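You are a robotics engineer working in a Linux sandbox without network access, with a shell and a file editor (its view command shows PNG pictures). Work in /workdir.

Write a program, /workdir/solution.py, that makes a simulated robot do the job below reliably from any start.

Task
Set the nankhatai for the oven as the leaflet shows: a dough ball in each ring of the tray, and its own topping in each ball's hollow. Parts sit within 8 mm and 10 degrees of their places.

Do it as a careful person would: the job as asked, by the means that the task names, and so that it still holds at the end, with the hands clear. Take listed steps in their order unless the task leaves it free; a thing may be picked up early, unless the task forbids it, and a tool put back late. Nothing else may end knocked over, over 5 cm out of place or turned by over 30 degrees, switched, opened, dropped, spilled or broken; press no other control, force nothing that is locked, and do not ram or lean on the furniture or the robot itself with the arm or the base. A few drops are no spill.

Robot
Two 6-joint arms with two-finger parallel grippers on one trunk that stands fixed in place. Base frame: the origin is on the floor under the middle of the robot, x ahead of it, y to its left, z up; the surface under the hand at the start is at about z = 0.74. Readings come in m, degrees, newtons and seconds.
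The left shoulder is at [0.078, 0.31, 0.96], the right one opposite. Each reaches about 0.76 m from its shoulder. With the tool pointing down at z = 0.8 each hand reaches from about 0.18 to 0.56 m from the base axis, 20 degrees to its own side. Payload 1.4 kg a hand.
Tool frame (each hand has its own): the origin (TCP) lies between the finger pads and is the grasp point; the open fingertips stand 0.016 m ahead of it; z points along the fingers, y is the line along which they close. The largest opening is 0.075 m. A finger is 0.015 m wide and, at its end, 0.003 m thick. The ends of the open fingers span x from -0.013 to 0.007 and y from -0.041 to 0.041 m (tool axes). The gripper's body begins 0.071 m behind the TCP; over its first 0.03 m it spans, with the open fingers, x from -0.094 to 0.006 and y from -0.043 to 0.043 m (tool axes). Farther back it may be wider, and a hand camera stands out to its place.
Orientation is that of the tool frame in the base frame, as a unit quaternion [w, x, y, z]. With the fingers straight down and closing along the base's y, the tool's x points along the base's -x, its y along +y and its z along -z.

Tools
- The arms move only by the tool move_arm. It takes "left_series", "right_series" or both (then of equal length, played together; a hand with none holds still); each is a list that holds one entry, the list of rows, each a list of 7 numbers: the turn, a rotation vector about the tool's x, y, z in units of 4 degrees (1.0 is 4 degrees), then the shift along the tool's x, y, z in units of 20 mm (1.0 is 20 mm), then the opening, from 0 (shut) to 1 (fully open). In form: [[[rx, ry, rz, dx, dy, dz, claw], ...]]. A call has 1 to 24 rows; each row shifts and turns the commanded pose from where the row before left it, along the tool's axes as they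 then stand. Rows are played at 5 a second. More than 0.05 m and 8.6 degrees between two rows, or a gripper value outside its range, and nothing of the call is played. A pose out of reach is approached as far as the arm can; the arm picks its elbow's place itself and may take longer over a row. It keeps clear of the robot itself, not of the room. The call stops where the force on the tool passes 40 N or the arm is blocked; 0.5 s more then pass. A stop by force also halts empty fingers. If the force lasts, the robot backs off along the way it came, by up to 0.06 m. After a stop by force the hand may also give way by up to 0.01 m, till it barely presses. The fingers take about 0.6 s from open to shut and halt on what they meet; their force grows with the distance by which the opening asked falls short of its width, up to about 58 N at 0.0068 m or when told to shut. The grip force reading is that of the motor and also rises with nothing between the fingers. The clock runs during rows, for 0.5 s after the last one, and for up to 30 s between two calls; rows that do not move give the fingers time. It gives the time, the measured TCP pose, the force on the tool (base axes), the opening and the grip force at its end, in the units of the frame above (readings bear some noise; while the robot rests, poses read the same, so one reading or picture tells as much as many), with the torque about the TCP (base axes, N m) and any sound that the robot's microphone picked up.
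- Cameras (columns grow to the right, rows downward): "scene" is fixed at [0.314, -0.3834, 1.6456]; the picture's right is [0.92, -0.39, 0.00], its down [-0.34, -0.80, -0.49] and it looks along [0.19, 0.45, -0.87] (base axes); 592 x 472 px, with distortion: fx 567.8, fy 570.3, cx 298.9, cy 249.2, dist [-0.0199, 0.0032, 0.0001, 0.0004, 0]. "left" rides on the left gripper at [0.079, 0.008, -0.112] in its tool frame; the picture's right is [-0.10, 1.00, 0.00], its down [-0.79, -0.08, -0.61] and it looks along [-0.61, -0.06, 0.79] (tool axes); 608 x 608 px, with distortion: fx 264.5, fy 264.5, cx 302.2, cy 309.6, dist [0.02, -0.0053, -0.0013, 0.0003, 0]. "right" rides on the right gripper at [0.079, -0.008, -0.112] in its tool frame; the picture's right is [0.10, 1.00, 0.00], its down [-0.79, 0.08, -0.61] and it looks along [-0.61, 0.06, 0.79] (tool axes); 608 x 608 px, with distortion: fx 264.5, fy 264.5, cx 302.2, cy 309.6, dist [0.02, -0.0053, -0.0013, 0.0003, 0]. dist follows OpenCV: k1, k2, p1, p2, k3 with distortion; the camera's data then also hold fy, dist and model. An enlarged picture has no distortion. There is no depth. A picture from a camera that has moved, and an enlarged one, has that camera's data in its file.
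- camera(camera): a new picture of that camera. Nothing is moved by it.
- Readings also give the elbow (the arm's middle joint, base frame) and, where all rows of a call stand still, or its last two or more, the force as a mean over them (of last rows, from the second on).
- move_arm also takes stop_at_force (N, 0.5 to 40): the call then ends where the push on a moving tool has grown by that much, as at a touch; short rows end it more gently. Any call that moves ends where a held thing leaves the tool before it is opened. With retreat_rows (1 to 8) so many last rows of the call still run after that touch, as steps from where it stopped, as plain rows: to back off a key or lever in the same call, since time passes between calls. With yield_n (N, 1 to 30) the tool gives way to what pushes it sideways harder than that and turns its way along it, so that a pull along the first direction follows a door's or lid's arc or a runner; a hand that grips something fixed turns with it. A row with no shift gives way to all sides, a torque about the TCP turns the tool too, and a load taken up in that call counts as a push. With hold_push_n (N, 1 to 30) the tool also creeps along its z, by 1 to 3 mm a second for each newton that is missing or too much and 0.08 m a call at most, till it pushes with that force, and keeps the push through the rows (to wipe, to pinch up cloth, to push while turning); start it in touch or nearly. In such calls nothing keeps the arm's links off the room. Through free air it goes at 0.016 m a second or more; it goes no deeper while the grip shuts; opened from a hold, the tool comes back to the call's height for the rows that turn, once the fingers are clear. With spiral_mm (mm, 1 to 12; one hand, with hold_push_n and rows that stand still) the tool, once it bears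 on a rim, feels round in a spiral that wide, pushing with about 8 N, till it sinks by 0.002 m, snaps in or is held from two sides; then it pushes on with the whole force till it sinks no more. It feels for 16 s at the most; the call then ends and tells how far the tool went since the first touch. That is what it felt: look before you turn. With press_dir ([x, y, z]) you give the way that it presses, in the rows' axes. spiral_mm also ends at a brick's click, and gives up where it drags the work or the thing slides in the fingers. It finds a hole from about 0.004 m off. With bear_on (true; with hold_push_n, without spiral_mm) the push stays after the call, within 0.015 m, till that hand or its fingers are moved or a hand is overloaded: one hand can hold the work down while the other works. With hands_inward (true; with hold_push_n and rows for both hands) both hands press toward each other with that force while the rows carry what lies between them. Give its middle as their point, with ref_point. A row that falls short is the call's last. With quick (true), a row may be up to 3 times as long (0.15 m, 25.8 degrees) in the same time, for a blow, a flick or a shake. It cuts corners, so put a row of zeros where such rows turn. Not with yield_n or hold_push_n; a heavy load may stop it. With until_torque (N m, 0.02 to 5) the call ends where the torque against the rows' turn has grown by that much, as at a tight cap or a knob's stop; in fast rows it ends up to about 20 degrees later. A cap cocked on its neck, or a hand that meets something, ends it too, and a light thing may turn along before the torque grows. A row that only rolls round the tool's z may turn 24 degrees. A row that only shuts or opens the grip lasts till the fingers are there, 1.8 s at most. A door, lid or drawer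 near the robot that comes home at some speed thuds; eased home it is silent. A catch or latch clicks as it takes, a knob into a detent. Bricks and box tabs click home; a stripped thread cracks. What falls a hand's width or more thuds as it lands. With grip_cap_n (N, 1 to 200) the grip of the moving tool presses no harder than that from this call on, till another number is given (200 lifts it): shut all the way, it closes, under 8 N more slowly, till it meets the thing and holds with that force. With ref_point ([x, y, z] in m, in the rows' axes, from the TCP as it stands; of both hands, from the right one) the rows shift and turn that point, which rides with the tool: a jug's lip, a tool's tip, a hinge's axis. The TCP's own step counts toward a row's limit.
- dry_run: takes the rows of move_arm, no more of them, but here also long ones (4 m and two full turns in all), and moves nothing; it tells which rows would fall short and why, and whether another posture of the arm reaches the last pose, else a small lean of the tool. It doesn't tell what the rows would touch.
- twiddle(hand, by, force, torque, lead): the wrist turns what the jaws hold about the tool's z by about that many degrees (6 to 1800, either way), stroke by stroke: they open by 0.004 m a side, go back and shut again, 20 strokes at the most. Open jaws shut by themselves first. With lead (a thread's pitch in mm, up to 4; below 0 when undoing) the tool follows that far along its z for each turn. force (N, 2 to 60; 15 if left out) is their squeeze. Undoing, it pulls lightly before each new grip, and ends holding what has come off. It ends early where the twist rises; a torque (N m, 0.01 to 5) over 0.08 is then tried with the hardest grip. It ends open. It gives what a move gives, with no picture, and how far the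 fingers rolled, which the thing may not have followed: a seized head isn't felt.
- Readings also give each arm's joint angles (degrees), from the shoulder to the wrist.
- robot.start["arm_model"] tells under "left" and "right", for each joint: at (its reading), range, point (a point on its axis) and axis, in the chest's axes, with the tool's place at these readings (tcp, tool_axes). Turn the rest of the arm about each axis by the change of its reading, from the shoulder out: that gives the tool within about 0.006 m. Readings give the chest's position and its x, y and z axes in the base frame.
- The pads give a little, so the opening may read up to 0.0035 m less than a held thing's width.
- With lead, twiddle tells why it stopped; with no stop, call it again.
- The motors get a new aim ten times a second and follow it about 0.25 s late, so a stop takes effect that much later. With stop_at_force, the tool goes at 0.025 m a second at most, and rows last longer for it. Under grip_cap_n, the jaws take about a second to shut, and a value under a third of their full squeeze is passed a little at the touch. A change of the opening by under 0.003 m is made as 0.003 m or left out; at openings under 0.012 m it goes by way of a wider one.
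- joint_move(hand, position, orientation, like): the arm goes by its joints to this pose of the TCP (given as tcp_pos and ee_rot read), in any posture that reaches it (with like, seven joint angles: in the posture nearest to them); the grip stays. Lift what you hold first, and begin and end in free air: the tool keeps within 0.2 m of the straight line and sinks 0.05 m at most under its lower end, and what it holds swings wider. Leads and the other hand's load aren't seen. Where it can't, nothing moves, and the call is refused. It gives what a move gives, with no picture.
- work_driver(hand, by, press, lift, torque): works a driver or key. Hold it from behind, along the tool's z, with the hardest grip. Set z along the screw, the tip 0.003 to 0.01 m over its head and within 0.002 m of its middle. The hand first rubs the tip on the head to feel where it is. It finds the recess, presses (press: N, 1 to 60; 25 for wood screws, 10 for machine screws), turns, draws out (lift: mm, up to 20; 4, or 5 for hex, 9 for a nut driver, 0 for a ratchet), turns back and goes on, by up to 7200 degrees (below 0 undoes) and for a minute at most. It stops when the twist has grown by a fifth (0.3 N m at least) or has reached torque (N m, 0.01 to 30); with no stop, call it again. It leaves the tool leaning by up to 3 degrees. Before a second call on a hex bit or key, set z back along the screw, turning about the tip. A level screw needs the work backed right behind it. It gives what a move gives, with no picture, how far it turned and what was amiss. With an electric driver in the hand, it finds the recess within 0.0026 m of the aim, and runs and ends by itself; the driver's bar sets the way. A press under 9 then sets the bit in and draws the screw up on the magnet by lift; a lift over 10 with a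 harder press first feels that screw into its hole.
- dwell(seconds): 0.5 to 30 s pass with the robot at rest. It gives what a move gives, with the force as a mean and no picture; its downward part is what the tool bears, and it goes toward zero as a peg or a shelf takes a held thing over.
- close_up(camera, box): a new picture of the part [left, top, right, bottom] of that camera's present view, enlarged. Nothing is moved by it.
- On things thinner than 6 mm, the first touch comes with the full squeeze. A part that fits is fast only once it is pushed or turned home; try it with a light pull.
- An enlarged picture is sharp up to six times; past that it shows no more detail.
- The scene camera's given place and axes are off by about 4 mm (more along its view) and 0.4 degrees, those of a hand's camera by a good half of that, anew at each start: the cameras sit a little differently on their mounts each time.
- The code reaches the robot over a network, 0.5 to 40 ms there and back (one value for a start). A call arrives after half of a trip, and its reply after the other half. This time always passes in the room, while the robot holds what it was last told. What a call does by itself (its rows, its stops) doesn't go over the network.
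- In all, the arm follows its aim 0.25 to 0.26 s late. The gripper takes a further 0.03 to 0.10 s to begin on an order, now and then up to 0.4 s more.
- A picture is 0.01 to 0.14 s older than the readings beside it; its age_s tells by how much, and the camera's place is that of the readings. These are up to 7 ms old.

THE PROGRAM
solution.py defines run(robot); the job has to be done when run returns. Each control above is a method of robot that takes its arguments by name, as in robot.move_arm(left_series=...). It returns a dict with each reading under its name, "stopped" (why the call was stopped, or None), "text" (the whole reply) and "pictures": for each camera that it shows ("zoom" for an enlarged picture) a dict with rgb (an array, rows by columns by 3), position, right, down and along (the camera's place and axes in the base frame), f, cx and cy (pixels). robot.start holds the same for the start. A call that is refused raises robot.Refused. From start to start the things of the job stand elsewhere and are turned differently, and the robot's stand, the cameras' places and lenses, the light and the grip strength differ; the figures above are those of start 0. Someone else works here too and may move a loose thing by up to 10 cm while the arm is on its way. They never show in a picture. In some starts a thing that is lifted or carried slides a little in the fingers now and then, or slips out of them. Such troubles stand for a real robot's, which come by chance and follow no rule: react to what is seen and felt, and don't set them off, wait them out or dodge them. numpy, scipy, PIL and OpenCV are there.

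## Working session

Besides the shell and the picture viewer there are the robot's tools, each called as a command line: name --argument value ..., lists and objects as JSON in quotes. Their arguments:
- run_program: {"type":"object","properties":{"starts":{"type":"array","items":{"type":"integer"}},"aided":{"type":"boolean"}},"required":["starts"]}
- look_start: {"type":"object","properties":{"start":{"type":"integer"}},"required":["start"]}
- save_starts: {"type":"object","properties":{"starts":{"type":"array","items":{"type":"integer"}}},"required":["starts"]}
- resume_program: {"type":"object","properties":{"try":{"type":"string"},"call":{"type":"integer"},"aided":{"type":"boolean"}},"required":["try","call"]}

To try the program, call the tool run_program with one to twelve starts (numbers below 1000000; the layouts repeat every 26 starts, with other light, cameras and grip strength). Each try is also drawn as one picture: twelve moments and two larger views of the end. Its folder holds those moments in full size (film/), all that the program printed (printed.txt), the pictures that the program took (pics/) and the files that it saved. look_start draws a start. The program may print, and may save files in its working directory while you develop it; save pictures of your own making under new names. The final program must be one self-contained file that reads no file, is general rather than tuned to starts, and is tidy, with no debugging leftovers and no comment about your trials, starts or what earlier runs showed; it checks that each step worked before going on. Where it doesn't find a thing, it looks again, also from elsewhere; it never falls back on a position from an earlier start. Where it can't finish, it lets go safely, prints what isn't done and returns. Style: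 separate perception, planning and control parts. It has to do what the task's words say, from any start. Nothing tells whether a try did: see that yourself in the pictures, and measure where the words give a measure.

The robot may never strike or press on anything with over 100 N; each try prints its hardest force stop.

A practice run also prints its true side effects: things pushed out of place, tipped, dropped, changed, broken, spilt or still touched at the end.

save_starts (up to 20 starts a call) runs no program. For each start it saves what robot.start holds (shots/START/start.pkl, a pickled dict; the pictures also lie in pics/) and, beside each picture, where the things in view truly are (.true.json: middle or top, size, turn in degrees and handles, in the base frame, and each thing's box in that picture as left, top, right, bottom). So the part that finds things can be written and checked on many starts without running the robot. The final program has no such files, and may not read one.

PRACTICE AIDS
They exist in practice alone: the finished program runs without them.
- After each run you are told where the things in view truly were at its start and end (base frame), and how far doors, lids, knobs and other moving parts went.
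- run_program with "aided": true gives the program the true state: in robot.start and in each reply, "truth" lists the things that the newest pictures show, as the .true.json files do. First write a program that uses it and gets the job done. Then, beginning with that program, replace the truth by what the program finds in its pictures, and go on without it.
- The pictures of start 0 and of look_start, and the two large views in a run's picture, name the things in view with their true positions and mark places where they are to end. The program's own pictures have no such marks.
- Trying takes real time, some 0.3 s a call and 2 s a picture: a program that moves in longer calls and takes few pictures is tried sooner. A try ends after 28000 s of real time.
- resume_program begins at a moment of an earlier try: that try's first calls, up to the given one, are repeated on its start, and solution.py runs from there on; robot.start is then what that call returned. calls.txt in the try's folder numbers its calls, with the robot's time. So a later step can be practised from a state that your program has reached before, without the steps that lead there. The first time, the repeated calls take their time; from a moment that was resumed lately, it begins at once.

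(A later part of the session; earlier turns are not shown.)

run_program --starts '[6,18]' --aided true

```text
start 6: the program ran to its end; ended at 193 s after 95 calls; force stops 0; side effects: bt round2 is still touched; picture: runs/016_start6/film.png
truly, at the start (base frame, m): lined oven tray middle [0.54, 0.125, 0.746], turned -90.0 degrees; cardamom dough ball middle [0.54, 0.384, 0.756], turned -131.0 degrees; whole almond middle [0.518, -0.049, 0.752], turned 20.0 degrees; cardamom dough ball middle [0.609, 0.346, 0.756], turned -90.0 degrees; whole almond middle [0.575, -0.1, 0.752], turned 93.0 degrees; cardamom dough ball middle [0.461, 0.494, 0.756], turned -90.0 degrees; whole almond middle [0.595, -0.211, 0.752], turned -1.0 degrees; rose dough ball middle [0.52, 0.525, 0.756], turned -7.0 degrees; candied cherry middle [0.431, -0.051, 0.755], turned -140.0 degrees; rose dough ball middle [0.534, 0.455, 0.756], turned -127.0 degrees; candied cherry middle [0.494, -0.157, 0.755], turned 55.0 degrees; rose dough ball middle [0.609, 0.42, 0.756], turned -90.0 degrees; candied cherry middle [0.421, -0.204, 0.755], turned 30.0 degrees; cocoa dough ball middle [0.622, 0.482, 0.756], turned -7.0 degrees; pistachio kernel middle [0.563, -0.21, 0.753], turned -87.0 degrees; cocoa dough ball middle [0.43, 0.334, 0.756], turned -32.0 degrees
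truly, at the end (base frame, m): lined oven tray middle [0.54, 0.125, 0.746], turned -90.0 degrees; cardamom dough ball middle [0.54, 0.384, 0.756], turned -131.0 degrees; whole almond middle [0.518, -0.049, 0.752], turned 20.0 degrees; cardamom dough ball middle [0.609, 0.346, 0.756], turned -90.0 degrees; whole almond middle [0.575, -0.1, 0.752], turned 93.0 degrees; cardamom dough ball middle [0.461, 0.494, 0.756], turned -90.0 degrees; whole almond middle [0.595, -0.211, 0.752], turned -1.0 degrees; rose dough ball middle [0.52, 0.525, 0.756], turned -7.0 degrees; candied cherry middle [0.431, -0.051, 0.755], turned -140.0 degrees; rose dough ball middle [0.534, 0.455, 0.756], turned -127.0 degrees; candied cherry middle [0.494, -0.157, 0.755], turned 55.0 degrees; rose dough ball middle [0.609, 0.42, 0.756], turned -90.0 degrees; candied cherry middle [0.421, -0.204, 0.755], turned 30.0 degrees; cocoa dough ball middle [0.622, 0.482, 0.756], turned -7.0 degrees; pistachio kernel middle [0.563, -0.21, 0.753], turned -87.0 degrees; cocoa dough ball middle [0.43, 0.334, 0.756], turned -32.0 degrees
96,-208)0.96 pist(507,-239)0.94 pist(564,-207)0.92 pist(445,-155)0.86 cher(495,-154)0.86 cher(433,-48)0.81 cher(421,-202)0.79
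[78 171s] inspect cardamom [ 460.6  497.7  756.5] t0 yaw-2 79 | err [-0.5  1.0  0.5] true t0 dyaw 0 
[78 171s] PLAN cardamom left w41.4 gap9.0 y-70 p-0 r0 r0.04 -> ring None [ 280.0  390.0  748.5] t0 yaw180 y113 p-0 r0 drop 0.8 risk 0.30 1.2s
[80 176s]   remeasure cardamom [ 0.9 -0.2 -0.3] 99 | err [ 0.4  0.9  0.2] true t0 dyaw 0
[83 182s]   settle True calls 3 miss [-0.4  0.2  0.6] rot [-0.1 -0.0  0.2] elbow 78 F [-2.9, -0.6, 0.9]
[95 193s] STOPPED clock: 192.9 | left_tcp_pos: [0.4584, 0.495, 0.7644] | left_ee_rot: [-0.014, 0.543, 0.839, -0.02] | left_wrist_force: [-0.9, 0.4, -0.2] | left_mean force: [-3.71, -1.16, 0.56] | left_ft_torque: [-0.01, 0.04, 0.01] | left_grip_width: 0.0382 | left_grip_force: 0.6 | left_joint angles: [-20.4, 53.1, 0.0, 77.7, 52.1, 89.9, -86.2] | left_elbow: [0.2761, 0.3808, 1.1191] | right_tcp_pos: [0.2769, -0.3217, 0.8797] | right_ee_r
Traceback (most recent call last):
  File "solution.py", line 2004, in run
    try: _run(TAP)
         ~~~~^^^^^
  File "solution.py", line 2024, in _run
    raw(arm, W + 7 * MM, 1, grip_cap_n=cap); out.append(raw(arm, W - d * MM, 1) + ' ' + raw(arm, W - d * MM, 3))
                                                        ~~~^^^^^^^^^^^^^^^^^^^^
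  File "solution.py", line 2008, in raw
    arm.claw = w / OPEN; c = TAP.clock; arm._send([arm.aim] * rows, **k)
                                        ~~~~~~~~~^^^^^^^^^^^^^^^^^^^^^^^
  File "solution.py", line 1518, in _send
    raise Blocked(reply["stopped"])
<run_path>.Blocked: stopped in row 1 (left hand): the held thing left the tool; the commanded pose is now the measured one
Traceback (most recent call last):
  File "solution.py", line 2004, in run
    try: _run(TAP)
         ~~~~^^^^^
  File "solution.py", line 2024, in _run
    raw(arm, W + 7 * MM, 1, grip_cap_n=cap); out.append(raw(arm, W - d * MM, 1) + ' ' + raw(arm, W - d * MM, 3))
                                                        ~~~^^^^^^^^^^^^^^^^^^^^
  File "solution.py", line 2008, in raw
    arm.claw = w / OPEN; c = TAP.clock; arm._send([arm.aim] * rows, **k)
                                        ~~~~~~~~~^^^^^^^^^^^^^^^^^^^^^^^
  File "solution.py", line 1518, in _send
    raise Blocked(reply["stopped"])
<run_path>.Blocked: stopped in row 1 (left hand): the held thing left the tool; the commanded pose is now the measured one

[95 193s] real 175s cpu 25s

start 18: the program ran to its end; ended at 204 s after 95 calls; force stops 0; side effects: bt round2 is still touched; picture: runs/016_start18/film.png
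truly, at the start (base frame, m): lined oven tray middle [0.548, 0.07, 0.746], turned -87.0 degrees; cardamom dough ball middle [0.55, 0.343, 0.756], turned 74.0 degrees; whole almond middle [0.433, -0.113, 0.752], turned -45.0 degrees; cardamom dough ball middle [0.609, 0.262, 0.756], turned -179.0 degrees; whole almond middle [0.509, -0.275, 0.752], turned -146.0 degrees; cardamom dough ball middle [0.43, 0.473, 0.756], turned 162.0 degrees; whole almond middle [0.543, -0.206, 0.752], turned -159.0 degrees; rose dough ball middle [0.439, 0.298, 0.756], turned 75.0 degrees; candied cherry middle [0.502, -0.186, 0.755], turned -130.0 degrees; rose dough ball middle [0.535, 0.444, 0.756], turned -90.0 degrees; candied cherry middle [0.433, -0.282, 0.755], turned -49.0 degrees; rose dough ball middle [0.609, 0.37, 0.756], turned -90.0 degrees; candied cherry middle [0.57, -0.294, 0.755], turned -4.0 degrees; cocoa dough ball middle [0.647, 0.473, 0.756], turned -150.0 degrees; pistachio kernel middle [0.585, -0.112, 0.753], turned -170.0 degrees; cocoa dough ball middle [0.422, 0.364, 0.756], turned -154.0 degrees
truly, at the end (base frame, m): lined oven tray middle [0.548, 0.07, 0.746], turned -87.0 degrees; cardamom dough ball middle [0.55, 0.343, 0.756], turned 74.0 degrees; whole almond middle [0.433, -0.113, 0.752], turned -45.0 degrees; cardamom dough ball middle [0.609, 0.262, 0.756], turned -179.0 degrees; whole almond middle [0.509, -0.275, 0.752], turned -146.0 degrees; cardamom dough ball middle [0.431, 0.473, 0.756], turned 163.0 degrees; rose dough ball middle [0.439, 0.298, 0.756], turned 75.0 degrees; rose dough ball middle [0.535, 0.444, 0.756], turned -90.0 degrees; candied cherry middle [0.433, -0.282, 0.755], turned -49.0 degrees; rose dough ball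 middle [0.609, 0.37, 0.756], turned -90.0 degrees; candied cherry middle [0.57, -0.294, 0.755], turned -4.0 degrees; cocoa dough ball middle [0.647, 0.473, 0.756], turned -150.0 degrees; pistachio kernel middle [0.585, -0.112, 0.753], turned -170.0 degrees; cocoa dough ball middle [0.422, 0.364, 0.756], turned -154.0 degrees; pistachio kernel middle [0.637, -0.18, 0.745], turned -79.0 degrees; cocoa dough ball middle [0.533, 0.26, 0.756], turned 7.0 degrees
569,-286)0.83 cher(432,-274)0.82 cher(644,-493)0.78 cher(500,-178)0.78 almo(448,-54)0.70 almo(605,-441)0.69 almo(624,-485)0.54
[78 178s] inspect cardamom [ 426.8  480.8  756.5] t0 yaw2 67 | err [ 0.8 -0.2  0.5] true t0 dyaw 0 
[78 178s] PLAN cardamom left w41.4 gap9.0 y-66 p-0 r0 r0.04 -> ring None [ 280.0  390.0  748.5] t0 yaw180 y113 p-0 r0 drop 0.8 risk 0.30 1.6s
[81 188s]   remeasure cardamom [ 1.0  0.5  0.4] 99 | err [ 1.8  0.2  0.9] true t0 dyaw 0
[83 193s]   settle True calls 2 miss [ 0.4  0.1  0.7] rot [ 0.1 -0.2  0.1] elbow 93 F [-3.1, -0.6, 0.5]
[95 204s] STOPPED clock: 204.0 | left_tcp_pos: [0.4291, 0.4757, 0.7658] | left_ee_rot: [-0.009, 0.531, 0.847, -0.006] | left_wrist_force: [-0.8, 1.1, -0.4] | left_mean force: [-3.22, -0.85, 1.01] | left_ft_torque: [-0.03, -0.01, 0.0] | left_grip_width: 0.0384 | left_grip_force: 0.2 | left_joint angles: [-19.2, 45.2, 0.0, 92.5, 43.6, 90.3, -83.3] | left_elbow: [0.256, 0.368, 1.146] | right_tcp_pos: [0.2814, -0.3277, 0.8813] | right_ee_ro
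Traceback (most recent call last):
  File "solution.py", line 2004, in run
    try: _run(TAP)
         ~~~~^^^^^
  File "solution.py", line 2024, in _run
    raw(arm, W + 7 * MM, 1, grip_cap_n=cap); out.append(raw(arm, W - d * MM, 1) + ' ' + raw(arm, W - d * MM, 3))
                                                        ~~~^^^^^^^^^^^^^^^^^^^^
  File "solution.py", line 2008, in raw
    arm.claw = w / OPEN; c = TAP.clock; arm._send([arm.aim] * rows, **k)
                                        ~~~~~~~~~^^^^^^^^^^^^^^^^^^^^^^^
  File "solution.py", line 1518, in _send
    raise Blocked(reply["stopped"])
<run_path>.Blocked: stopped in row 1 (left hand): the held thing left the tool; the commanded pose is now the measured one
Traceback (most recent call last):
  File "solution.py", line 2004, in run
    try: _run(TAP)
         ~~~~^^^^^
  File "solution.py", line 2024, in _run
    raw(arm, W + 7 * MM, 1, grip_cap_n=cap); out.append(raw(arm, W - d * MM, 1) + ' ' + raw(arm, W - d * MM, 3))
                                                        ~~~^^^^^^^^^^^^^^^^^^^^
  File "solution.py", line 2008, in raw
    arm.claw = w / OPEN; c = TAP.clock; arm._send([arm.aim] * rows, **k)
                                        ~~~~~~~~~^^^^^^^^^^^^^^^^^^^^^^^
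  File "solution.py", line 1518, in _send
    raise Blocked(reply["stopped"])
<run_path>.Blocked: stopped in row 1 (left hand): the held thing left the tool; the commanded pose is now the measured one

[95 204s] real 183s cpu 28s
```

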